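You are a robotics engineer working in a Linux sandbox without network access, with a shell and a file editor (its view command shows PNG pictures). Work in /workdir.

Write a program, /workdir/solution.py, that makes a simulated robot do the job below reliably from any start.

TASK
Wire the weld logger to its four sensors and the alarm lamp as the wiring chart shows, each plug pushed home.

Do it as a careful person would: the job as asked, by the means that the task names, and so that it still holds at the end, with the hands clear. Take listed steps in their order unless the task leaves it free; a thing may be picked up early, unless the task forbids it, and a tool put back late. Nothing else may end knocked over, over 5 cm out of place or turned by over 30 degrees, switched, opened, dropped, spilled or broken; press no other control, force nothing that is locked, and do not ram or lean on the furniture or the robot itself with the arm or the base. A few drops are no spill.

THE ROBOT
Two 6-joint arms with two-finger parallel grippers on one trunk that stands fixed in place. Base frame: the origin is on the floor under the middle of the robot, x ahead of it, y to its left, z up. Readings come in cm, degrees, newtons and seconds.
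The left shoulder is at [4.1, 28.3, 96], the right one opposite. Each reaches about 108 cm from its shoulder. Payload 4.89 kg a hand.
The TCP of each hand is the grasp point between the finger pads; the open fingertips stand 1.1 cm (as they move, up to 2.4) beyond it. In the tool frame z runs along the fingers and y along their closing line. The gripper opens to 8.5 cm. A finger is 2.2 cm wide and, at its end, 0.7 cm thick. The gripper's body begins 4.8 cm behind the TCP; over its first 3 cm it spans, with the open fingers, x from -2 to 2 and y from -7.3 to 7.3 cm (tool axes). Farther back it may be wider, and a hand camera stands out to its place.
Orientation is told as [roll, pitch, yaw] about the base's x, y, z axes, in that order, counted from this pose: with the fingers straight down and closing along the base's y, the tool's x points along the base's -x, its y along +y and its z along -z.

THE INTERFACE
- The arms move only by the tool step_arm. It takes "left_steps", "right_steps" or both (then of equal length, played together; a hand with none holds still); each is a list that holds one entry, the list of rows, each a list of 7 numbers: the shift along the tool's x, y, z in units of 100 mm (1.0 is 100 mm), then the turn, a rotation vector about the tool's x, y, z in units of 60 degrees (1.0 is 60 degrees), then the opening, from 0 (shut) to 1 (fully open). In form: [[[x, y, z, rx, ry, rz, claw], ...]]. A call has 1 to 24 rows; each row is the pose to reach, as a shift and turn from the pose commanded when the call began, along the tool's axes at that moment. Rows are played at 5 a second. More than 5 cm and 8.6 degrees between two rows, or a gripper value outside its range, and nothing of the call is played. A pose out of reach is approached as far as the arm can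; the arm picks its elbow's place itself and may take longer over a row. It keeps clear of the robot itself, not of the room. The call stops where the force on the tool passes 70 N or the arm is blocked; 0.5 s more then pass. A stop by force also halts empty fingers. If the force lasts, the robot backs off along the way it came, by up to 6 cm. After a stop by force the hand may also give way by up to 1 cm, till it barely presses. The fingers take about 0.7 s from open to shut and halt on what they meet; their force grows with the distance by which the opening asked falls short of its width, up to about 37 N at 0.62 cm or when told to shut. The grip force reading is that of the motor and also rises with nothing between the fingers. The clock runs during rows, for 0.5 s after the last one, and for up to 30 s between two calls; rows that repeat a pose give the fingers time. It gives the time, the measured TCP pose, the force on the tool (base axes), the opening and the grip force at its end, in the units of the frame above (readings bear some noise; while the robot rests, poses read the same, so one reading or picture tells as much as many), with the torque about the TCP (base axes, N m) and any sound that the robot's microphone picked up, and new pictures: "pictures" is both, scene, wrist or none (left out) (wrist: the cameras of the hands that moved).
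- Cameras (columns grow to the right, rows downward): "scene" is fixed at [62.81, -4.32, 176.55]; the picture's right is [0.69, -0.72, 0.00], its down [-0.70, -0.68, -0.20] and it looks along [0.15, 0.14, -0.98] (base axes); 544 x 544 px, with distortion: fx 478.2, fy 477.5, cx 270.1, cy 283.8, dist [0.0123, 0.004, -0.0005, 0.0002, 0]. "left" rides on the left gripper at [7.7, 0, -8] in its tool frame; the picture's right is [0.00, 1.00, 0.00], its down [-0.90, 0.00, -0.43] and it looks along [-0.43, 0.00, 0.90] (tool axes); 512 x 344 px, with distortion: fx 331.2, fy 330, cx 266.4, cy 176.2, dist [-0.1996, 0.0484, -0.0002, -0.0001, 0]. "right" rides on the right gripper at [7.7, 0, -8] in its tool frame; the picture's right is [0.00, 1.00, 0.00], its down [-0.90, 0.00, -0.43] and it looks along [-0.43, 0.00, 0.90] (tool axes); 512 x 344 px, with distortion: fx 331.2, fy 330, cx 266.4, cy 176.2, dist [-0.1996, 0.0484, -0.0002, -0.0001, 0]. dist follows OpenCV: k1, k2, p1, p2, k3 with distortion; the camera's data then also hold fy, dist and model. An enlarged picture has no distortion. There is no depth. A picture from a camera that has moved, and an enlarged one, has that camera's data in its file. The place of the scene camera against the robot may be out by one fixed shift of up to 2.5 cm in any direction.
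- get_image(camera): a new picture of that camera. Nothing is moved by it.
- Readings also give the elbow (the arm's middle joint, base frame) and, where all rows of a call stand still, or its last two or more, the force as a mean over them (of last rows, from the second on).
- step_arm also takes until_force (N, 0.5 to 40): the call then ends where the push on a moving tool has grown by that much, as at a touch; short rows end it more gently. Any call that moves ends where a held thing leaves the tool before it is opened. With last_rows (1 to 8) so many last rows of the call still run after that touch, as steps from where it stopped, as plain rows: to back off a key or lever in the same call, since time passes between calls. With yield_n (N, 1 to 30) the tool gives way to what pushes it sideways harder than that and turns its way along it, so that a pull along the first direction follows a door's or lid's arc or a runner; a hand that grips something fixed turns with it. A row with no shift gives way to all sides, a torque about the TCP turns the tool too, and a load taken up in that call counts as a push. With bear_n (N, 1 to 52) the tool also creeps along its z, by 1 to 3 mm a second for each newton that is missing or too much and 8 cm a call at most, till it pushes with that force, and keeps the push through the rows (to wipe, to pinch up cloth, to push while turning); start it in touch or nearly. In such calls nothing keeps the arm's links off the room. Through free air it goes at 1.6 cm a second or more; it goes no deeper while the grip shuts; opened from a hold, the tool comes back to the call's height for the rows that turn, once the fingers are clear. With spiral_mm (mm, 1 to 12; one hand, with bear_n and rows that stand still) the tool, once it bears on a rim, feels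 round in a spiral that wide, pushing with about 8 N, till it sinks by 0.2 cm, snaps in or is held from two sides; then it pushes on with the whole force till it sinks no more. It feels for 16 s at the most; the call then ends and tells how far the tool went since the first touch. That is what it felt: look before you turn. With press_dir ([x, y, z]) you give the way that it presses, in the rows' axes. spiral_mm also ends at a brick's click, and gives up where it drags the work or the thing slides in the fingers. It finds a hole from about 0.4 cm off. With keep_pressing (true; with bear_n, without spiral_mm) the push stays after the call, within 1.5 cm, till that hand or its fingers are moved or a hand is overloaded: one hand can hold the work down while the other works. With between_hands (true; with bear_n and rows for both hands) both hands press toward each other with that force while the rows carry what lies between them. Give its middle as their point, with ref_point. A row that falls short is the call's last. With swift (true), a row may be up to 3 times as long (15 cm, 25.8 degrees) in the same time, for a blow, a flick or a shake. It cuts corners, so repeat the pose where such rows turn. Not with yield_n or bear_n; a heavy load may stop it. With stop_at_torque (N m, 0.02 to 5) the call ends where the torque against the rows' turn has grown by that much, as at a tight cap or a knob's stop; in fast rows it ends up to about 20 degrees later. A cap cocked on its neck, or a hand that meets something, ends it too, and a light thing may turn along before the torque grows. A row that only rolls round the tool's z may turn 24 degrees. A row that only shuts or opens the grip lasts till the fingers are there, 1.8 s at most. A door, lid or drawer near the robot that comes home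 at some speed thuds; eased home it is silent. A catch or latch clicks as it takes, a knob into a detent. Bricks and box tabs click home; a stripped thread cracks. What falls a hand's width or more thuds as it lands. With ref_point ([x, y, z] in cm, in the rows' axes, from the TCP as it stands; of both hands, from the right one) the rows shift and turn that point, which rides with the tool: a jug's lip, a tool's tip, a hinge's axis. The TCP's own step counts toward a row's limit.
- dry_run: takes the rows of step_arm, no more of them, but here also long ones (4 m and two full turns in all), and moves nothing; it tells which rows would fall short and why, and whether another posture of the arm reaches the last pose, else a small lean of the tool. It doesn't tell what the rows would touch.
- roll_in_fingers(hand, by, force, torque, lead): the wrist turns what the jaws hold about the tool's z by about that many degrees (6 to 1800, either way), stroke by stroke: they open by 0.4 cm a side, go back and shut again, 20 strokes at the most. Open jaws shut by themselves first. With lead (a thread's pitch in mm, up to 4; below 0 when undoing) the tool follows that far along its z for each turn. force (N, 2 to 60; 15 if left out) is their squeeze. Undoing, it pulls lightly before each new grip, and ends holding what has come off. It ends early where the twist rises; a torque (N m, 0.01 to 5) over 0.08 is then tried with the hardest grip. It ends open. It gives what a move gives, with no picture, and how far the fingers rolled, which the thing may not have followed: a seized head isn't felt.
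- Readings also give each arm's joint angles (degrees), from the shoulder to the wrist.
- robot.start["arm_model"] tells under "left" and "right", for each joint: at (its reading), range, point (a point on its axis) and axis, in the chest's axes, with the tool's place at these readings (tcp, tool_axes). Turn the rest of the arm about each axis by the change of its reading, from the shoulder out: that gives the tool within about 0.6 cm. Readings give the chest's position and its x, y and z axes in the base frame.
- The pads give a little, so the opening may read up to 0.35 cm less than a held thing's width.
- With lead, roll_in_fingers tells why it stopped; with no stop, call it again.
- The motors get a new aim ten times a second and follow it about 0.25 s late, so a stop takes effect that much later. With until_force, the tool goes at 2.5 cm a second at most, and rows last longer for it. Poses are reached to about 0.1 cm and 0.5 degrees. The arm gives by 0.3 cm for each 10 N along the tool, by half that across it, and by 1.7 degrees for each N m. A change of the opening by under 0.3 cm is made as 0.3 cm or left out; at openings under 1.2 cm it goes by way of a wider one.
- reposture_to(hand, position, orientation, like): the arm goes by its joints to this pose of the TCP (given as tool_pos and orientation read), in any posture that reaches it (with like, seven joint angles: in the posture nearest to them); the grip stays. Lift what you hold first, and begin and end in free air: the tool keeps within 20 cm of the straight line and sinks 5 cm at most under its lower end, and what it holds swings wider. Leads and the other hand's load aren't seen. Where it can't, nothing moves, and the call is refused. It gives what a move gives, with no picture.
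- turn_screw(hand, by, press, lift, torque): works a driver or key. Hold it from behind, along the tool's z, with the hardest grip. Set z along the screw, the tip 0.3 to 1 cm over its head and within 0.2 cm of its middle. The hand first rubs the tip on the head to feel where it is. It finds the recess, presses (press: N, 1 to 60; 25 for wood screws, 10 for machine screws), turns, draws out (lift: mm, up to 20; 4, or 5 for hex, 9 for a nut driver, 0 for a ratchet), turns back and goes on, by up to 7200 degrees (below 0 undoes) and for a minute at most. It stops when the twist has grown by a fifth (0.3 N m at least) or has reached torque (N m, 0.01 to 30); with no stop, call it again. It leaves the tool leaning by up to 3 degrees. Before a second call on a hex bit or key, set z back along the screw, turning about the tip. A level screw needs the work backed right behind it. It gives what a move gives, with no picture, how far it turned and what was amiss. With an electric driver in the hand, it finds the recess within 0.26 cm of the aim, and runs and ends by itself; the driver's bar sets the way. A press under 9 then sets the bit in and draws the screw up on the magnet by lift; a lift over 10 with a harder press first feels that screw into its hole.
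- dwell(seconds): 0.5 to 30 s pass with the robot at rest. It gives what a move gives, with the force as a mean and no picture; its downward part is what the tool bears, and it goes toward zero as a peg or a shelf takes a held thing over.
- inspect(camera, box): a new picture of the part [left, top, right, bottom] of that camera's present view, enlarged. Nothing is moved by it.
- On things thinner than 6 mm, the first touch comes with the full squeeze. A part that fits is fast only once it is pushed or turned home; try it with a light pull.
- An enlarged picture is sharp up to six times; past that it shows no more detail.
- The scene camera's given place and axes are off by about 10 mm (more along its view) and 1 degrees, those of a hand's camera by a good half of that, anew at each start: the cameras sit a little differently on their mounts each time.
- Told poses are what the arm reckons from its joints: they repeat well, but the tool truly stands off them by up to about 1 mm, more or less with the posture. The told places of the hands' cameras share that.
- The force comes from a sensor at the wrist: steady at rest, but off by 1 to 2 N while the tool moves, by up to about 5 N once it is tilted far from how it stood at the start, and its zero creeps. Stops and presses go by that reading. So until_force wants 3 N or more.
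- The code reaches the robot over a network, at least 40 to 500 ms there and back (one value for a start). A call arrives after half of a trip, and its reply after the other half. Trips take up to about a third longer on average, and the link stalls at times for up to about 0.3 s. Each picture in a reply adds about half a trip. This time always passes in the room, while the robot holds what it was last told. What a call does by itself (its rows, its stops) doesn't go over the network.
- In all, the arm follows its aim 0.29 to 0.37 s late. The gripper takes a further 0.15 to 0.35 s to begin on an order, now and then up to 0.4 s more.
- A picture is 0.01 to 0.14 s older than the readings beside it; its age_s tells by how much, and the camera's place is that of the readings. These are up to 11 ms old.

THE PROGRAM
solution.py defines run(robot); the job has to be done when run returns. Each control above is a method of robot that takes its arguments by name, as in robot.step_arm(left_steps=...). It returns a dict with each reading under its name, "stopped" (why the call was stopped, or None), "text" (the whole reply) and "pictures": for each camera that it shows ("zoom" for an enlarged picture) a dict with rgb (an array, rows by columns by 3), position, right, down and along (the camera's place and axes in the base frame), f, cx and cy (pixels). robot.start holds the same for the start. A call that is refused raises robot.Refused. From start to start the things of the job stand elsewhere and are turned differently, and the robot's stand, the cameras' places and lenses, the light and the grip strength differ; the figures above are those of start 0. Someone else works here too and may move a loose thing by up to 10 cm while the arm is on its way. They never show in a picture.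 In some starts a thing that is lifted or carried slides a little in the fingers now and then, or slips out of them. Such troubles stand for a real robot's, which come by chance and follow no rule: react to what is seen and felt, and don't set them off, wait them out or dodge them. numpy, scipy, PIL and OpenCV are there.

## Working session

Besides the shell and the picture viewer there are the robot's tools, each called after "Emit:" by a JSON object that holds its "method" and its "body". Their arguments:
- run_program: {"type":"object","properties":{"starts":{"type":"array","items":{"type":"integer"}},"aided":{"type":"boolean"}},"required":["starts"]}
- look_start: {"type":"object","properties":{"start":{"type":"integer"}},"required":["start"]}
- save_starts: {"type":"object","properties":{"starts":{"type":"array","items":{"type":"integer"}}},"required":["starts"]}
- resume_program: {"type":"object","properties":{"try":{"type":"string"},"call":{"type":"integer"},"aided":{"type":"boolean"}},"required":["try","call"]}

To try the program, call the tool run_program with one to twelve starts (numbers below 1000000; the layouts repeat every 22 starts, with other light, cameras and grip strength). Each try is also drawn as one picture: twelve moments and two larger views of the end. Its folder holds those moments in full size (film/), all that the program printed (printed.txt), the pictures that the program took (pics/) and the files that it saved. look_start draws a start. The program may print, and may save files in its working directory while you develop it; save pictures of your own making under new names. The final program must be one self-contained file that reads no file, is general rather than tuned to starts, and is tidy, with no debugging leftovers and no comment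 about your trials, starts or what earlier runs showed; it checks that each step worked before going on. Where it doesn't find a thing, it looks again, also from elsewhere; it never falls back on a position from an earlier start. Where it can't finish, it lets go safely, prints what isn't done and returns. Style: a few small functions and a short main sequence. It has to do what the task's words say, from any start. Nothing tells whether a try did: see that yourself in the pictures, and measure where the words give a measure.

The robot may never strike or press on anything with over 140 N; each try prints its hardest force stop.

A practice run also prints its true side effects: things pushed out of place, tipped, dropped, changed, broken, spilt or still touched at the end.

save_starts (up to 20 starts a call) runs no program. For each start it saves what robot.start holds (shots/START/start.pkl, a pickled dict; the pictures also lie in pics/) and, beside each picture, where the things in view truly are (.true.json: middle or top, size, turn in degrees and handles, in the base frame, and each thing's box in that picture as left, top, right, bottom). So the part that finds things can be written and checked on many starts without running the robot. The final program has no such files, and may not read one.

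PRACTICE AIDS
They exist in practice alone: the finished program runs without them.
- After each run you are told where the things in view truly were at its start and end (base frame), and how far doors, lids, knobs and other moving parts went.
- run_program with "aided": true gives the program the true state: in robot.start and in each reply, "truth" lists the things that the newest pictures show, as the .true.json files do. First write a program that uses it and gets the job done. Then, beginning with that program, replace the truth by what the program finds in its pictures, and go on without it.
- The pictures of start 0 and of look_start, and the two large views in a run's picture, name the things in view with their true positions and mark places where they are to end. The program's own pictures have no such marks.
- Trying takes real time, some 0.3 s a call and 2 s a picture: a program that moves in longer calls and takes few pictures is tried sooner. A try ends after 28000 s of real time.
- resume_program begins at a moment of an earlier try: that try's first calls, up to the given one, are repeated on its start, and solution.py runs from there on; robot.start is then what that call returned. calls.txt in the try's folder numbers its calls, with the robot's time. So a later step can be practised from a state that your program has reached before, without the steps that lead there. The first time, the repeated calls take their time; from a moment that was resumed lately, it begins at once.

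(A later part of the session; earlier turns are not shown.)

Emit:
{"method": "resume_program", "body": {"try": "011_start0", "call": 216}}

```text
start 0: the program ran to its end; ended at 599 s after 36 calls; force stops 0; side effects: none; picture: runs/013_start0/film.png
truly, at the start (base frame, cm): red lead middle [69.3, 17.2, 74.3]; red plug middle [68.7, 0.6, 74.7], turned 17.0 degrees; red plug middle [72.6, 1.0, 74.7], turned 18.0 degrees; blue lead middle [73.8, 30.1, 74.4]; blue plug middle [69.0, 14.4, 74.7], turned 164.0 degrees; blue plug middle [73.6, 13.2, 74.8], turned -151.0 degrees; green lead middle [76.8, 19.2, 74.4]; green plug middle [78.6, 2.6, 74.7], turned -172.0 degrees; green plug middle [82.4, 3.6, 74.7], turned -169.0 degrees; yellow lead middle [66.8, -25.2, 74.3]; yellow plug middle [66.3, -8.6, 74.7], turned 5.0 degrees; yellow plug middle [70.3, -9.0, 74.7], turned 59.0 degrees; white lead middle [81.6, -33.9, 74.3]; white plug middle [78.9, -17.5, 74.7], turned 37.0 degrees; white plug middle [82.9, -17.4, 74.7], turned 18.0 degrees
truly, at the end (base frame, cm): red lead middle [70.2, 15.8, 75.5]; red plug middle [84.2, -0.5, 77.6], turned -94.0 degrees; red plug middle [84.2, 32.0, 77.6], turned -113.0 degrees; blue lead middle [69.8, 7.4, 75.5]; blue plug middle [84.2, -8.5, 77.6], turned -113.0 degrees; blue plug middle [84.2, 22.5, 77.5], turned -103.0 degrees; green lead middle [69.9, 12.5, 75.4]; green plug middle [84.2, 13.0, 77.6], turned -94.0 degrees; green plug middle [84.2, 3.5, 77.5], turned -106.0 degrees; yellow lead middle [68.0, -18.3, 75.3]; yellow plug middle [84.2, -12.5, 77.6], turned -72.0 degrees; yellow plug middle [84.2, -22.0, 77.6], turned -75.0 degrees; white lead middle [72.2, -18.5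, 75.6]; white plug middle [84.2, -31.5, 77.6], turned -80.0 degrees; white plug middle [84.2, -4.5, 77.6], turned 71.0 degrees
   outline tip [0.17 0.02 0.  ] rise 0.0 sc 0.58
   outline tip [0.12 0.06 0.  ] rise 0.0 sc 0.57
   outline tip [0.22 0.03 0.  ] rise 0.0 sc 0.51
   outline tip [0.66 0.28 0.  ] rise 0.0 sc 0.38
   outline tip [0.2  0.02 0.  ] rise 0.0 sc 0.52
   outline tip [0.17 0.01 0.  ] rise 0.0 sc 0.65
   outline tip [0.17 0.08 0.  ] rise 0.0 sc 0.57
   outline tip [0.19 0.04 0.  ] rise 0.0 sc 0.52
   outline tip [0.19 0.04 0.  ] rise 0.0 sc 0.50
   outline tip [0.2  0.03 0.  ] rise 0.0 sc 0.50
[14 t565] look_at_seats:  A
['GAS FLOW', 'A', 'CURRENT', 'B', 'VOLTAGE', 'D', 'ALARM', 'C', 'WIRE SPEED', 'E']
[19 t579] take: Hold(side l green [84.2  3.6] sc1.00 ang[-0. 12.  0.] w2.7 s-1.0 z79.30 -> A c0.0)
   [20] press_again step_arm stop=row 8 (left hand): the force on the tool changed by as much as w [] p=[83.55, 3.49, 79.38] f=[-2.4, -1.5, -0.1] w=1.48
[22 t585] press_again: None
   outline tip [0.15 0.03 0.  ] rise 0.0 sc 0.58
   outline tip [0.1  0.09 0.  ] rise 0.0 sc 0.57
   outline tip [0.18 0.03 0.  ] rise 0.0 sc 0.51
   outline tip [0.09 0.07 0.  ] rise 0.0 sc 0.55
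   outline tip [0.2  0.02 0.  ] rise 0.0 sc 0.52
   outline tip [0.15 0.01 0.  ] rise 0.0 sc 0.64
   outline tip [0.16 0.07 0.  ] rise 0.0 sc 0.56
   outline tip [0.19 0.03 0.  ] rise 0.0 sc 0.53
   outline tip [0.19 0.01 0.  ] rise 0.0 sc 0.50
   outline tip [0.17 0.02 0.  ] rise 0.0 sc 0.52
[36 t599] look_at_seats: 
['GAS FLOW', 'A', 'CURRENT', 'B', 'VOLTAGE', 'D', 'ALARM', 'C', 'WIRE SPEED', 'E']
```

```bash
cd /workdir; ls; ls dev; cat dev/build.sh; wc -l dev/p*.py; cat dev/p1_vision.py
```

```text
dev
dev_old
pics
runs
shots
solution.py
start0
v
base.py
build.sh
cal0.py
cal1.py
cam.py
col0.py
col1.py
dbg.py
ex1.py
ex2.py
ex3.py
ex4.py
ex5.py
ex6.py
ex7.py
kin.py
mont.py
p1_vision.py
p2_hand.py
p3_plan.py
p4_job.py
resume.py
show.py
sum.py
t_cal2.py
t_det.py
t_edge.py
t_plan.py
wrap.txt
cd /workdir
if [ "$1" = final ]; then cat dev/p1_vision.py dev/p2_hand.py dev/p3_plan.py dev/p4_job.py > solution.py
else (cat dev/p1_vision.py dev/p2_hand.py dev/p3_plan.py dev/p4_job.py; echo "WRAP='$(cat dev/wrap.txt)'.split()"; cat dev/dbg.py) > solution.py; fi
python3 -c "import solution"
  339 dev/p1_vision.py
  112 dev/p2_hand.py
  122 dev/p3_plan.py
  362 dev/p4_job.py
  935 total
"""Wire the weld logger to its sensors and the alarm lamp. Lengths in cm, angles in degrees."""
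from collections import namedtuple
from itertools import product

import cv2
import numpy as np
from scipy import ndimage
from scipy.optimize import least_squares
from scipy.spatial.transform import Rotation

# The wiring chart: lead, device, input of the logger.
CHART = [("green", "GAS FLOW", "A"), ("red", "CURRENT", "B"), ("blue", "VOLTAGE", "D"),
         ("white", "ALARM", "C"), ("yellow", "WIRE SPEED", "E")]

# The row of devices: each socket's distance to the left of the logger's middle.
SOCKETS = {"CURRENT": 36.5, "VOLTAGE": 27.0, "GAS FLOW": 17.5, "A": 8.0, "B": 4.0, "C": 0.0,
           "D": -4.0, "E": -8.0, "WIRE SPEED": -17.5, "ALARM": -27.0}
BENCH_DEPTH = 28.0
BENCH_Z, SOCKET_Z, RING_RADIUS = 74.0, 77.53, 0.57

# A plug, along its axis from its middle: boot, coloured barrel, metal nut, metal nose.
TAIL, SHOULDER, NUT, NOSE, TIP = -2.8, -1.6, 0.93, 1.9, 2.8
RADIUS, NOSE_RADIUS = 0.75, 0.45

# Hues as (log red/green, log blue/green), counted from the hue of the bench top.
HUES = {"red": (0.8, 0.11), "blue": (-0.4, 0.66), "green": (-0.72, -0.29),
        "yellow": (0.09, -0.82), "grey": (-0.07, 0.16)}

UP = np.array([0.0, 0.0, 1.0])
Plug = namedtuple("Plug", "colour centre axis score")


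def unit(v):
    return v / np.linalg.norm(v, axis=-1, keepdims=True)


def heading(yaw, rise=0.0):
    yaw, rise = np.broadcast_arrays(np.radians(yaw), np.radians(rise))
    return np.stack([np.cos(yaw) * np.cos(rise), np.sin(yaw) * np.cos(rise), np.sin(rise)], -1)


def yaw_of(v):
    return np.degrees(np.arctan2(v[1], v[0]))


def ramp(x, low, high):
    return np.clip((x - low) / (high - low), 0, 1)


def grid(*ranges):
    return np.stack(np.meshgrid(*ranges, indexing="ij"), -1).reshape(-1, len(ranges))


# ---------------------------------------------------------------- pictures

class View:
    """A picture with its camera, whose told place and axes `mount` corrects.

    `pads` are the corners of the finger pads, which must not be taken for anything else."""

    def __init__(self, picture, mount=np.zeros(6), bench_hue=None, pads=()):
        self.picture, self.bench_hue, self.pads, self.layers = picture, bench_hue, pads, {}
        told = np.array([picture["right"], picture["down"], picture["along"]], float)
        self.origin = picture["position"] + mount[:3] @ told
        self.axes = Rotation.from_rotvec(mount[3:], degrees=True).as_matrix() @ told
        self.focal = np.array([picture["f"], picture.get("fy", picture["f"])])
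        self.middle = np.array([picture["cx"], picture["cy"]])
        self.dist = picture.get("dist", np.zeros(5))

    def project(self, points):
        q = (points - self.origin) @ self.axes.T
        x, y = np.clip(np.moveaxis(q[..., :2] / np.maximum(q[..., 2:], 0.1), -1, 0), -1.5, 1.5)
        k1, k2, p1, p2, k3 = self.dist
        r = x * x + y * y
        gain = 1 + r * (k1 + r * (k2 + r * k3))
        bent = np.stack([x * gain + 2 * p1 * x * y + p2 * (r + 2 * x * x),
                         y * gain + 2 * p2 * x * y + p1 * (r + 2 * y * y)], -1)
        return bent * self.focal + self.middle

    def sees(self, points, margin=8):
        pixel, size = self.project(points), np.array(self.picture["rgb"].shape[1::-1])
        return ((pixel > margin) & (pixel < size - margin)).all(-1)

    def sample(self, name, points, outside=0.0):
        """The values of a layer where the points appear."""
        pixel = self.project(points)
        return ndimage.map_coordinates(self.layer(name), [pixel[..., 1], pixel[..., 0]],
                                       order=1, cval=outside)

    def layer(self, name):
        if name not in self.layers:
            self.layers[name] = self.make_layer(name).astype(np.float32)
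        return self.layers[name]

    def make_layer(self, name):
        rgb = self.picture["rgb"].astype(np.float32)
        if name == "light":
            return np.log(rgb.mean(2) + 15)
        if name in ("redness", "blueness"):
            log = np.log(cv2.GaussianBlur(rgb, (0, 0), 0.8) + 8)
            return log[..., 0 if name == "redness" else 2] - log[..., 1]
        if name == "open":
            mask = np.ones(rgb.shape[:2], np.uint8)
            for corners in self.pads:
                cv2.fillConvexPoly(mask, cv2.convexHull(self.project(corners).astype(np.int32)), 0)
            return mask
        hue = np.dstack([self.layer("redness"), self.layer("blueness")]) - self.bench_hue
        if name == "bench":
            return ramp(np.linalg.norm(hue, axis=2), 0.11, 0.05)
        if name == "shine":
            weight = self.layer("bench") ** 2 + 1e-4
            blur = lambda image: ndimage.uniform_filter(ndimage.uniform_filter(image, 41), 41)
            return self.layer("light") - blur(weight * self.layer("light")) / blur(weight)
        if name == "clutter":
            return np.max([self.layer(n) for n in ("red", "blue", "green", "yellow", "metal")], 0)
        if name == "bulk":
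            size = int(0.9 * self.focal[0] / (self.origin[2] - BENCH_Z)) | 1
            disc = cv2.getStructuringElement(cv2.MORPH_ELLIPSE, (size, size))
            return cv2.morphologyEx(self.layer("clutter"), cv2.MORPH_OPEN, disc)
        if name == "metal":
            return self.layer("grey") * ramp(self.layer("shine"), -0.8, -0.55)
        if name == "white":
            return self.layer("grey") * ramp(self.layer("shine"), -0.1, 0.12)
        share = hue @ HUES[name] / np.dot(HUES[name], HUES[name])
        astray = np.abs(hue @ unit(np.array([HUES[name][1], -HUES[name][0]])))
        if name == "grey":
            return (ramp(share, 0.2, 0.75) * ramp(share, 2.6, 1.9) * ramp(astray, 0.16, 0.08)
                    * self.layer("open"))
        return ramp(share, 0.3, 0.75) * ramp(astray / np.maximum(share, 0.3), 0.45, 0.3)


# ---------------------------------------------------------------- the row of sockets

class Row:
    """The row of devices: `middle` is the logger's middle socket, `inward` points into it."""

    def __init__(self, x, y, yaw):
        self.pose, self.middle = np.array([x, y, yaw]), np.array([x, y, SOCKET_Z])
        self.yaw, self.inward, self.left = yaw, heading(yaw), heading(yaw + 90)

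    def socket(self, name):
        return self.middle + SOCKETS[name] * self.left

    def point(self, before, left, z):
        return self.middle - before * self.inward + left * self.left + (z - SOCKET_Z) * UP

    def local(self, points):
        """Distance before the front faces, distance to the left, height."""
        d = points - self.middle
        return -d @ self.inward, d @ self.left, points[..., 2]


def ring_score(view, centres, left, spokes=16):
    """How well a socket's thin bright ring shows round each centre."""
    ridges = []
    for angle in np.arange(spokes) * 2 * np.pi / spokes:
        spoke = RING_RADIUS * (np.cos(angle) * left + np.sin(angle) * UP)
        inner, ring, outer = (view.sample("light", centres + k * spoke, 9) for k in (0.55, 1, 1.45))
        ridges.append(np.minimum(ring - np.maximum(inner, outer), 0.5))
    return np.sort(ridges, 0)[:spokes * 3 // 4].mean(0)


def guess_row(views):
    """The rough place of the row that puts the most sockets on rings, and its score."""
    xs, ys = np.arange(72, 102, 0.12), np.arange(-70, 70, 0.12)
    points = grid(xs, ys, [SOCKET_Z])
    evidence = 0
    for view in views:
        score, seen = np.zeros(len(points)), view.sees(points)
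        score[seen] = ring_score(view, points[seen], heading(90), 12)
        score = np.clip(score, 0, 0.12).reshape(len(xs), len(ys))
        evidence = evidence + ndimage.gaussian_filter(ndimage.maximum_filter(score, (9, 11)), 3)
    places, best = grid(np.arange(74, 100, 0.3), np.arange(-30, 25, 0.3)), (0, None)
    for yaw in np.arange(-10, 10.1, 1.0):
        spots = places[:, None] + np.outer(list(SOCKETS.values()), heading(yaw + 90)[:2])
        index = ((spots - (xs[0], ys[0])) / 0.12).T
        total = ndimage.map_coordinates(evidence, index, order=0).sum(0)
        if total.max() > best[0]:
            best = total.max(), Row(*places[total.argmax()], yaw)
    return best


def find_ring(view, guess, left, reach):
    """The centre of the ring near a guess, in the plane of the face, or None."""
    if not view.sees(guess, 12):
        return None
    for span, step, blur in ((reach, 0.06, 1), (0.09, 0.015, 1.5)):
        steps = np.arange(-span, span + 1e-6, step)
        centres = guess + grid(steps, steps) @ np.array([left, UP])
        score = ring_score(view, centres, left, 24).reshape(len(steps), -1)
        score = ndimage.gaussian_filter(score, blur)
        guess = centres[score.argmax()]
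    return guess if score.max() > 0.045 else None


def adjust(pictures, row, mounts, reach):
    """Fit the row's place and the hand cameras' mounts to the rings in (side, picture) pairs."""
    sightings = []
    for side, picture in pictures:
        view = View(picture, mounts[side])
        rings = {name: find_ring(view, row.socket(name), row.left, reach) for name in SOCKETS}
        rings = {name: ring for name, ring in rings.items() if ring is not None}
        if rings:
            points = np.array(list(rings.values()))
            scale = np.linalg.norm(points - view.origin, axis=1)[:, None] / view.focal
            sightings.append((side, picture, list(rings), view.project(points), scale))

    def unpack(x):
        return Row(*x[:3]), dict(zip(mounts, x[3:].reshape(-1, 6)))

    def misses(x):
        row, mounts = unpack(x)
        return np.vstack([np.zeros((0, 2))] + [
            (View(picture, mounts[side]).project(np.array([row.socket(n) for n in names])) - pixels)
            * scale for side, picture, names, pixels, scale in sightings])

    fit = least_squares(lambda x: np.r_[misses(x).ravel() / 0.04, x[3:] / 1.0],
                        np.concatenate([row.pose, *mounts.values()]), loss="soft_l1")
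    return *unpack(fit.x), np.linalg.norm(misses(fit.x), axis=1)


# ---------------------------------------------------------------- plugs

def plug_probes():
    """Points (along, across, toward the camera) that a plug's parts cover or leave free."""
    def flanks(stations, across):
        return [(s, side * t, 0) for s in stations for t in across for side in (-1, 1)]

    def arcs(stations):
        return [(s, RADIUS * np.sin(a), RADIUS * np.cos(a)) for s in stations for a in (-0.7, 0, 0.7)]

    barrel, nut, near = (-1.3, -0.6, 0.1, 0.7), (1.3, 1.65), np.array([0.07, 0.22])
    return [np.array(points) for points in (
        flanks(barrel, RADIUS - near) + arcs([-1.2, -0.4, *(NUT - near)]) + flanks([-2, -2.6], [0.15]),
        flanks(nut, RADIUS - near) + arcs(NUT + near) + flanks(TIP - near, [0.1, 0.35]),
        flanks(barrel, RADIUS + near) + flanks([-2.3, -2.8], [0.68]),
        flanks(nut, RADIUS + near) + flanks([2.6], NOSE_RADIUS + near) + flanks(TIP + near, [0.1, 0.3]))]


PROBES = plug_probes()


def facing(view, centres, axes):
    """For each plug the directions along it, across it, and toward the camera."""
    across = unit(np.cross(view.origin - centres, axes))
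    return np.stack([axes, across, np.cross(axes, across)], 1)


def plug_score(view, colour, centres, axes):
    """How well a plug of this colour shows at each pose, up to 1."""
    sight, frames = view.origin - centres, facing(view, centres, axes)
    body, head, by_body, by_head = (centres[:, None] + probes @ frames for probes in PROBES)
    rim = -np.sign((sight * axes).sum(1))[:, None, None] * NOSE_RADIUS * 0.85 * frames[:, None, 2]
    head[:, -8:] += rim
    by_head[:, -8:] += rim
    body, by_body = view.sample(colour, body).mean(1), view.sample(colour, by_body).mean(1)
    head, by_head = view.sample("metal", head).mean(1), view.sample("metal", by_head).mean(1)
    return (body - 0.7 * by_body).clip(0) * (0.3 + 0.7 * (head - 0.7 * by_head))


def fit_plug(view, colour, centre, yaw):
    """Refine the place and heading of a plug that lies on the bench."""
    pose, steps = np.r_[centre, yaw], np.linspace(-1, 1, 5)
    for k in range(5):
        poses = pose + grid(0.6 * steps, 0.6 * steps, [0], 12 * steps) / 2 ** k
        score = plug_score(view, colour, poses[:, :3], heading(poses[:, 3]))
        pose = poses[score.argmax()]
    return Plug(colour, pose[:3], heading(pose[3]), score.max())


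def distinct(plugs):
    """The best of the plugs that stand for the same one."""
    kept = []
    for plug in sorted(plugs, key=lambda p: -p.score):
        if all(axis_gap(plug, other) > 1.0 for other in kept):
            kept.append(plug)
    return kept


def axis_gap(a, b):
    along = np.linspace(-1.3, 1.7, 7)[:, None]
    ends = (a.centre + along * a.axis)[:, None] - (b.centre + along * b.axis)
    return np.linalg.norm(ends[..., :2], axis=2).min()


def find_plugs(view, colour, row):
    """The plugs of one colour that lie on the bench before the devices."""
    befores, lefts = np.arange(0.4, BENCH_DEPTH + 1, 0.2), np.arange(-60, 70, 0.2)
    spots = grid(befores, lefts)
    points = row.point(spots[:, :1], spots[:, 1:], BENCH_Z + RADIUS)
    cover = view.sample(colour, points).reshape(len(befores), -1) > 0.5
    depth = ndimage.distance_transform_edt(cover).ravel() * 0.2
    found, turns = [], grid([-0.8, 0, 0.8], np.arange(0, 360, 15))
    for _ in range(14):
        if depth.max() < 0.55:
            break
        seed = points[depth.argmax()]
        depth[np.linalg.norm(points - seed, axis=1) < 1.1] = 0
        axes = heading(turns[:, 1])
        centres = seed + turns[:, :1] * axes
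        score = plug_score(view, colour, centres, axes)
        ahead = axes @ axes[score.argmax()] > 0
        for k in (score.argmax(), np.where(ahead, -1, score).argmax()):
            if score[k] > 0.12:
                found.append(fit_plug(view, colour, centres[k], turns[k, 1]))
    return distinct(p for p in found if p.score > (0.3 if colour == "white" else 0.2))


def plug_outline():
    """Lines (along, across, toward the camera) that show as edges from behind and above a plug."""
    def rim(station, radius, low, high):
        angle = np.radians(np.linspace(low, high, 7))
        return np.c_[np.full(7, station), radius * np.sin(angle), radius * np.cos(angle)]

    half = np.array([rim(-2.86, 0.31, 80, 130), np.linspace((-2.7, 0.32, 0), (-2.1, 0.42, 0), 7),
                     rim(-1.5, 0.73, 85, 125), np.linspace((-1.2, 0.71, 0), (0.8, 0.69, 0), 7),
                     rim(0.9, 0.71, 5, 65), rim(1.75, 0.74, 5, 75), rim(2.66, 0.5, 5, 75)])
    return np.concatenate([half, half * (1, -1, 1)])


OUTLINE = plug_outline()


def fit_outline(view, guess, directions, spans, counts):
    """Move a plug along three directions, and raise its tip, till its outline lies on edges."""
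    pose, spans = np.zeros(4), np.array(spans, float)
    scale = view.focal[0] / np.linalg.norm(guess.centre - view.origin)
    for blur in (0.07, 0.04, 0.025, 0.025):
        poses = pose + grid(*(np.linspace(-span, span, count) for span, count in zip(spans, counts)))
        centres, axes = guess.centre + poses[:, :3] @ directions, heading(yaw_of(guess.axis), poses[:, 3])
        pixels = view.project(centres[:, None, None] + OUTLINE @ facing(view, centres, axes)[:, None])
        normals = unit(np.gradient(pixels, axis=2))[..., ::-1] * (1, -1) * blur * scale
        image = cv2.GaussianBlur(np.log(view.picture["rgb"] + np.float32(15)), (0, 0), 0.7 * blur * scale)
        inner, outer = (cv2.remap(image, np.float32(pixels + k * normals).reshape(len(poses), -1, 2), None,
                                  cv2.INTER_LINEAR, borderMode=cv2.BORDER_REPLICATE) for k in (-1, 1))
        score = np.sqrt(np.linalg.norm(inner - outer, axis=2)).mean(1)
        best = score.argmax()
        pose, spans, counts = poses[best], spans * 2.4 / np.array(counts), (7, 7, 5, 7)
    return Plug(guess.colour, centres[best], axes[best], score[best])
```

```bash
cd /workdir; cat dev/p2_hand.py dev/p3_plan.py
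```

```text
# ---------------------------------------------------------------- hands

FINGERS_DOWN = np.diag([-1.0, 1.0, -1.0])
FULL_OPENING = 8.5
TCP_TO_WRIST, WRIST_OFFSET, ARM_LENGTH = 24.2, 10.0, 79.5


def tool_axes(angles):
    """Columns x, y, z of the tool for (yaw, forward tilt of the fingers, sideways lean)."""
    yaw, tilt, lean = angles
    return Rotation.from_euler("yxz", [-tilt, lean, yaw], degrees=True).as_matrix() @ FINGERS_DOWN


def fingertip(opening):
    """How far the fingertips stand beyond the TCP: they swing on links."""
    return np.sqrt(5.75 ** 2 - (opening / 2 - 0.55) ** 2) - 3.36


class Hand:
    """One arm with its gripper and camera."""

    def __init__(self, robot, side):
        self.robot, self.side, self.sign = robot, side, 1 if side == "left" else -1
        self.mount, self.bench_hue, self.opening = np.zeros(6), None, FULL_OPENING
        self.angles, self.heard, self.other = np.zeros(3), "", None
        self.read(robot.start)
        self.first_pose = self.place, self.axes

    def read(self, reply):
        self.heard += "".join(line for line in reply["text"].splitlines() if "heard" in line)
        self.place = np.array(reply[self.side + "_tool_pos"], float)
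        self.force = np.array(reply[self.side + "_force"], float)
        self.width = reply[self.side + "_width"]
        turn = Rotation.from_euler("xyz", reply[self.side + "_orientation"], degrees=True)
        self.axes = turn.as_matrix() @ FINGERS_DOWN
        pitch, lean, yaw = turn.as_euler("yxz", degrees=True)
        yaw += 360 * round((self.angles[0] - yaw) / 360)
        self.angles = np.array([yaw, -pitch, lean])

    def path(self, stops, step):
        """Poses, a row apart, on straight lines through (place, angles) stops."""
        poses, last = [], np.r_[self.place, self.angles]
        for place, angles in stops:
            goal = np.r_[place, angles]
            count = max(np.linalg.norm((goal - last)[:3]) / step, np.abs(goal - last)[3:].sum() / 7.5)
            poses += [np.split(pose, 2) for pose in np.linspace(last, goal, int(count) + 2)[1:]]
            last = goal
        return poses

    def row(self, place, angles):
        turn = Rotation.from_matrix(self.axes.T @ tool_axes(angles)).as_rotvec(degrees=True)
        shift = (place - self.place) @ self.axes
        return [*(shift / 10).tolist(), *(turn / 60).tolist(), self.opening / FULL_OPENING]

    def move(self, *stops, step=4.0, settle=1, other_to=None, **options):
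        """Go through the stops, while the other hand may go to one too; False if stopped."""
        paths = {self: self.path(stops, step)}
        if other_to:
            paths[self.other] = self.other.path([other_to], 4.0)
        length = max(map(len, paths.values())) + settle
        for first in range(0, length, 24):
            steps = {}
            for hand, poses in paths.items():
                poses = (poses + poses[-1:] * length)[first:min(first + 24, length)]
                steps[hand.side + "_steps"] = [[hand.row(*pose) for pose in poses]]
                hand.angles = poses[-1][1]
            try:
                reply = self.robot.step_arm(**steps, **options)
            except self.robot.Refused:  # the arm fell behind its path
                reply = {**self.robot.dwell(seconds=0.5), "stopped": True}
            self.read(reply)
            self.other.read(reply)
            if reply["stopped"]:
                return False
        return True

    def shift(self, *shifts, **options):
        return self.move(*((self.place + by, self.angles) for by in shifts), **options)

    def grip(self, opening):
        self.opening = float(opening)
        self.shift(0, settle=5)

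    def reach_to_spare(self, place, angles):
        """By how much the arm could reach farther than this pose with its elbow still bent."""
        shoulder = np.add(self.robot.start["chest position"],
                          self.robot.start["arm_model"][self.side]["point"][0])
        fingers = tool_axes(angles)[:, 2]
        wrist = place - fingers * TCP_TO_WRIST - shoulder
        wrist -= unit(np.cross(fingers, np.cross(UP, wrist))) * WRIST_OFFSET
        return ARM_LENGTH - np.linalg.norm(wrist)

    def wrist_yaw(self, yaw):
        """The yaw nearest to the given one that the wrist allows."""
        return self.sign * np.clip((self.sign * yaw + 192) % 360 - 192, -165, 140)

    def view(self):
        picture = self.robot.get_image(camera=self.side)["pictures"][self.side]
        pad = grid([-1.3, 1.3], np.add([-0.1, 1.2], self.width / 2), np.add([-4, 0.2], fingertip(self.width)))
        pads = [self.place + pad * (1, side, 1) @ self.axes.T for side in (-1, 1)]
        return View(picture, self.mount, self.bench_hue, pads)

    def enlarged(self, point):
        """An enlarged view round a point."""
        picture, (place, axes) = self.robot.start["pictures"][self.side], self.first_pose
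        pixel = View(picture, self.mount).project(place + axes @ ((point - self.place) @ self.axes))
        size, half = np.array(picture["rgb"].shape[1::-1]), np.array([120, 90])
        pixel = np.clip(pixel, half, size - half).astype(int)
        reply = self.robot.inspect(camera=self.side, box=np.r_[pixel - half, pixel + half].tolist())
        return View(reply["pictures"]["zoom"], self.mount, self.bench_hue)


# ---------------------------------------------------------------- ways to hold a plug

# `width` is what the gripper reads if the hold is good; `target` is the socket, if it can go to one.
Hold = namedtuple("Hold", "cost hand plug place angles opening width target")
TILT = 12.0


def gripper_points(opening):
    """Points on the outside of the fingers, their links, the body and the camera (tool frame)."""
    gap, tip = opening / 2, fingertip(opening)
    outline = np.array([(1.1, gap + 0.7, tip), (1.2, gap + 1.4, tip - 0.8), (1.3, gap + 1.6, tip - 3.6),
                        (1.5, gap + 3.25, tip - 5), (2.0, 4.9 + gap / 2, -5.0),
                        (2.0, 6.25 + gap / 4, -7.3), (3.8, 3.8, -9.0)])
    pad = grid([1.1], [gap + 0.1], tip - np.arange(0, 4.0))
    outline = np.vstack([outline, (outline[1:] + outline[:-1]) / 2, pad])
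    sides = grid([-1, 0, 1], [-1, 1], [1])
    camera = grid([5.5, 7.7, 9.9], [-2, 0, 2], [-6])
    return np.vstack([(outline[:, None] * sides).reshape(-1, 3), camera])


def device_clearance(row, points):
    before, left, z = row.local(points)
    top = BENCH_Z + np.where(np.abs(left) < 12, 9.0, 8.0)
    beside = np.maximum(left - 40.5, -31.5 - left)
    housings = np.max([before, z - top, beside], 0)
    fittings = np.max([before + 1.2, z - BENCH_Z - 14, beside, 13 - np.abs(left)], 0)
    return min(housings.min(), fittings.min())


def plug_spine(plug):
    return plug.centre + np.linspace(-1.6, 1.9, 6)[:, None] * plug.axis


def crowding(row, place, angles, opening, others):
    """A cost for how near the gripper comes to the devices and to the spines of other plugs."""
    points = place + gripper_points(opening) @ tool_axes(angles).T
    if device_clearance(row, points) < 0.2:
        return np.inf
    points = np.vstack([points + k * UP for k in (0, 0.7, 1.4)])
    gap = np.linalg.norm(points[:, None] - others, axis=2).min(initial=9) - RADIUS
    return 12 * max(0.25 - gap, 0)


def patch(plug, along, across):
    """Points on the bench beside a plug, between the given limits."""
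    spots = grid(np.linspace(*along, 9), np.linspace(*across, 5))
    return plug.centre - 0.15 * UP + spots @ np.array([plug.axis, np.cross(UP, plug.axis)])


def litter(view, row, points):
    """A cost for the leads, and more so the plugs, that cover these points of the bench."""
    before = row.local(points)[0]
    cover = view.sample("clutter", points) + 3 * view.sample("bulk", points)
    return (cover * (before > 0.4) * (before < BENCH_DEPTH - 0.3)).mean()


def overlaid(view, plug, low, high):
    """How much of a stretch of a plug another lead covers; on its metal a white one doesn't show."""
    stations = np.arange(low, high, 0.15)
    points = plug.centre + 0.7 * UP + stations[:, None] * plug.axis
    cover = [view.sample(colour, points) * (colour != "white" or stations < NUT - 0.3)
             for colour, _, _ in CHART if colour != plug.colour]
    return np.max(cover, 0).sum() * 0.15


def seat_pose(row, socket, held, tilt):
    """The tool's pose that puts a plug home whose middle is at `held` in the tool frame."""
    angles = np.array([row.yaw, tilt, 0.0])
    return row.socket(socket) - NOSE * row.inward - tool_axes(angles) @ held, angles


def best_socket(hand, row, sockets, tilt):
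    """The cost and name of the best socket within reach; with none, the plug is only moved."""
    spare = {name: hand.reach_to_spare(*seat_pose(row, name, [-0.3, 0, 1.9], tilt)) for name in sockets}
    return min(((cost + max(3 - spare[name], 0) / 4, name) for name, cost in sockets.items()
                if spare[name] > 0), default=(4.5, None))


def side_holds(hand, view, row, plug, others, sockets):
    """Ways to take a plug across its barrel, upright or leaning away from something."""
    yaw, across = hand.wrist_yaw(yaw_of(plug.axis)), np.cross(UP, plug.axis)
    skew = np.degrees(np.arccos(min(heading(yaw) @ plug.axis, 1)))
    for tilt, lean in ((TILT, 0), (4, -7), (4, 7), (4, -13), (4, 13)) if skew < 16 else ():
        angles = np.array([yaw, tilt, lean])
        axes, plugging = tool_axes(angles), best_socket(hand, row, sockets, tilt)
        margins = [(1.1, 1.1)] if lean else list(product((1.1, 1.55), repeat=2))
        for along, (left, right) in product((-1.4, -0.8, -0.3, 0.3, 1.4), margins):
            place = plug.centre + along * plug.axis + (left - right) / 2 * across
            lowest = place[2] + (gripper_points(left + right) @ axes[2]).min()
            place += (BENCH_Z + 0.03 - lowest) / axes[2, 2] * axes[:, 2]
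            if hand.reach_to_spare(place + 4 * UP, angles) < 0:
                continue
            cost, target = plugging if along < 0.5 else (4.0, None)
            cost += crowding(row, place, angles, left + right, others) + skew / 10 + abs(lean) / 9
            cost += 0.5 * (along + 0.3) ** 2 * (along < 0.5) + 0.3 * (3.1 - left - right)
            stretch = (along - 1.2, along + 1.2)
            cost += 8 * overlaid(view, plug, *stretch)
            for side, inner in ((1, left), (-1, right)):
                cost += 4 * litter(view, row, patch(plug, stretch, (side * 0.98, side * (inner + 0.1))))
                cost += (2 + abs(lean) / 3) * litter(
                    view, row, patch(plug, stretch, (side * inner, side * (inner + 0.8))))
            yield Hold(cost, hand, plug, place, angles, left + right, 2 * RADIUS, target)


def end_holds(hand, view, row, plug, others):
    """Ways to pinch a plug between its tip and its shoulder, one finger riding over the boot.

    This needs no room beside the plug, but serves only to lay it elsewhere."""
    length, opening, across = TIP - SHOULDER, 6.4, np.cross(UP, plug.axis)
    for side, tilt, offset in product((1, -1), (8, 16), (0, -0.3, 0.3, -0.65, 0.65)):
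        angles = np.array([hand.wrist_yaw(yaw_of(plug.axis) - 90 * side), tilt, -7 * side])
        shoulder = plug.centre + SHOULDER * plug.axis + offset * across + 0.35 * UP
        place = shoulder - tool_axes(angles) @ (0, -side * (length + 0.1) / 2, fingertip(length))
        if abs(heading(angles[0]) @ plug.axis) > 0.02 or hand.reach_to_spare(place + 4 * UP, angles) < 0:
            continue
        cost = 2.6 + abs(offset) + tilt / 20 + abs(angles[0]) / 300
        cost += crowding(row, place, angles, opening, others)
        cost += 6 * overlaid(view, plug, -3.6, -1.4) + 2 * overlaid(view, plug, -1.4, TIP)
        cost += litter(view, row, patch(plug, (TIP + 0.3, TIP + 2), (offset - 1.1, offset + 1.1)))
        yield Hold(cost, hand, plug, place, angles, opening, length, None)
```

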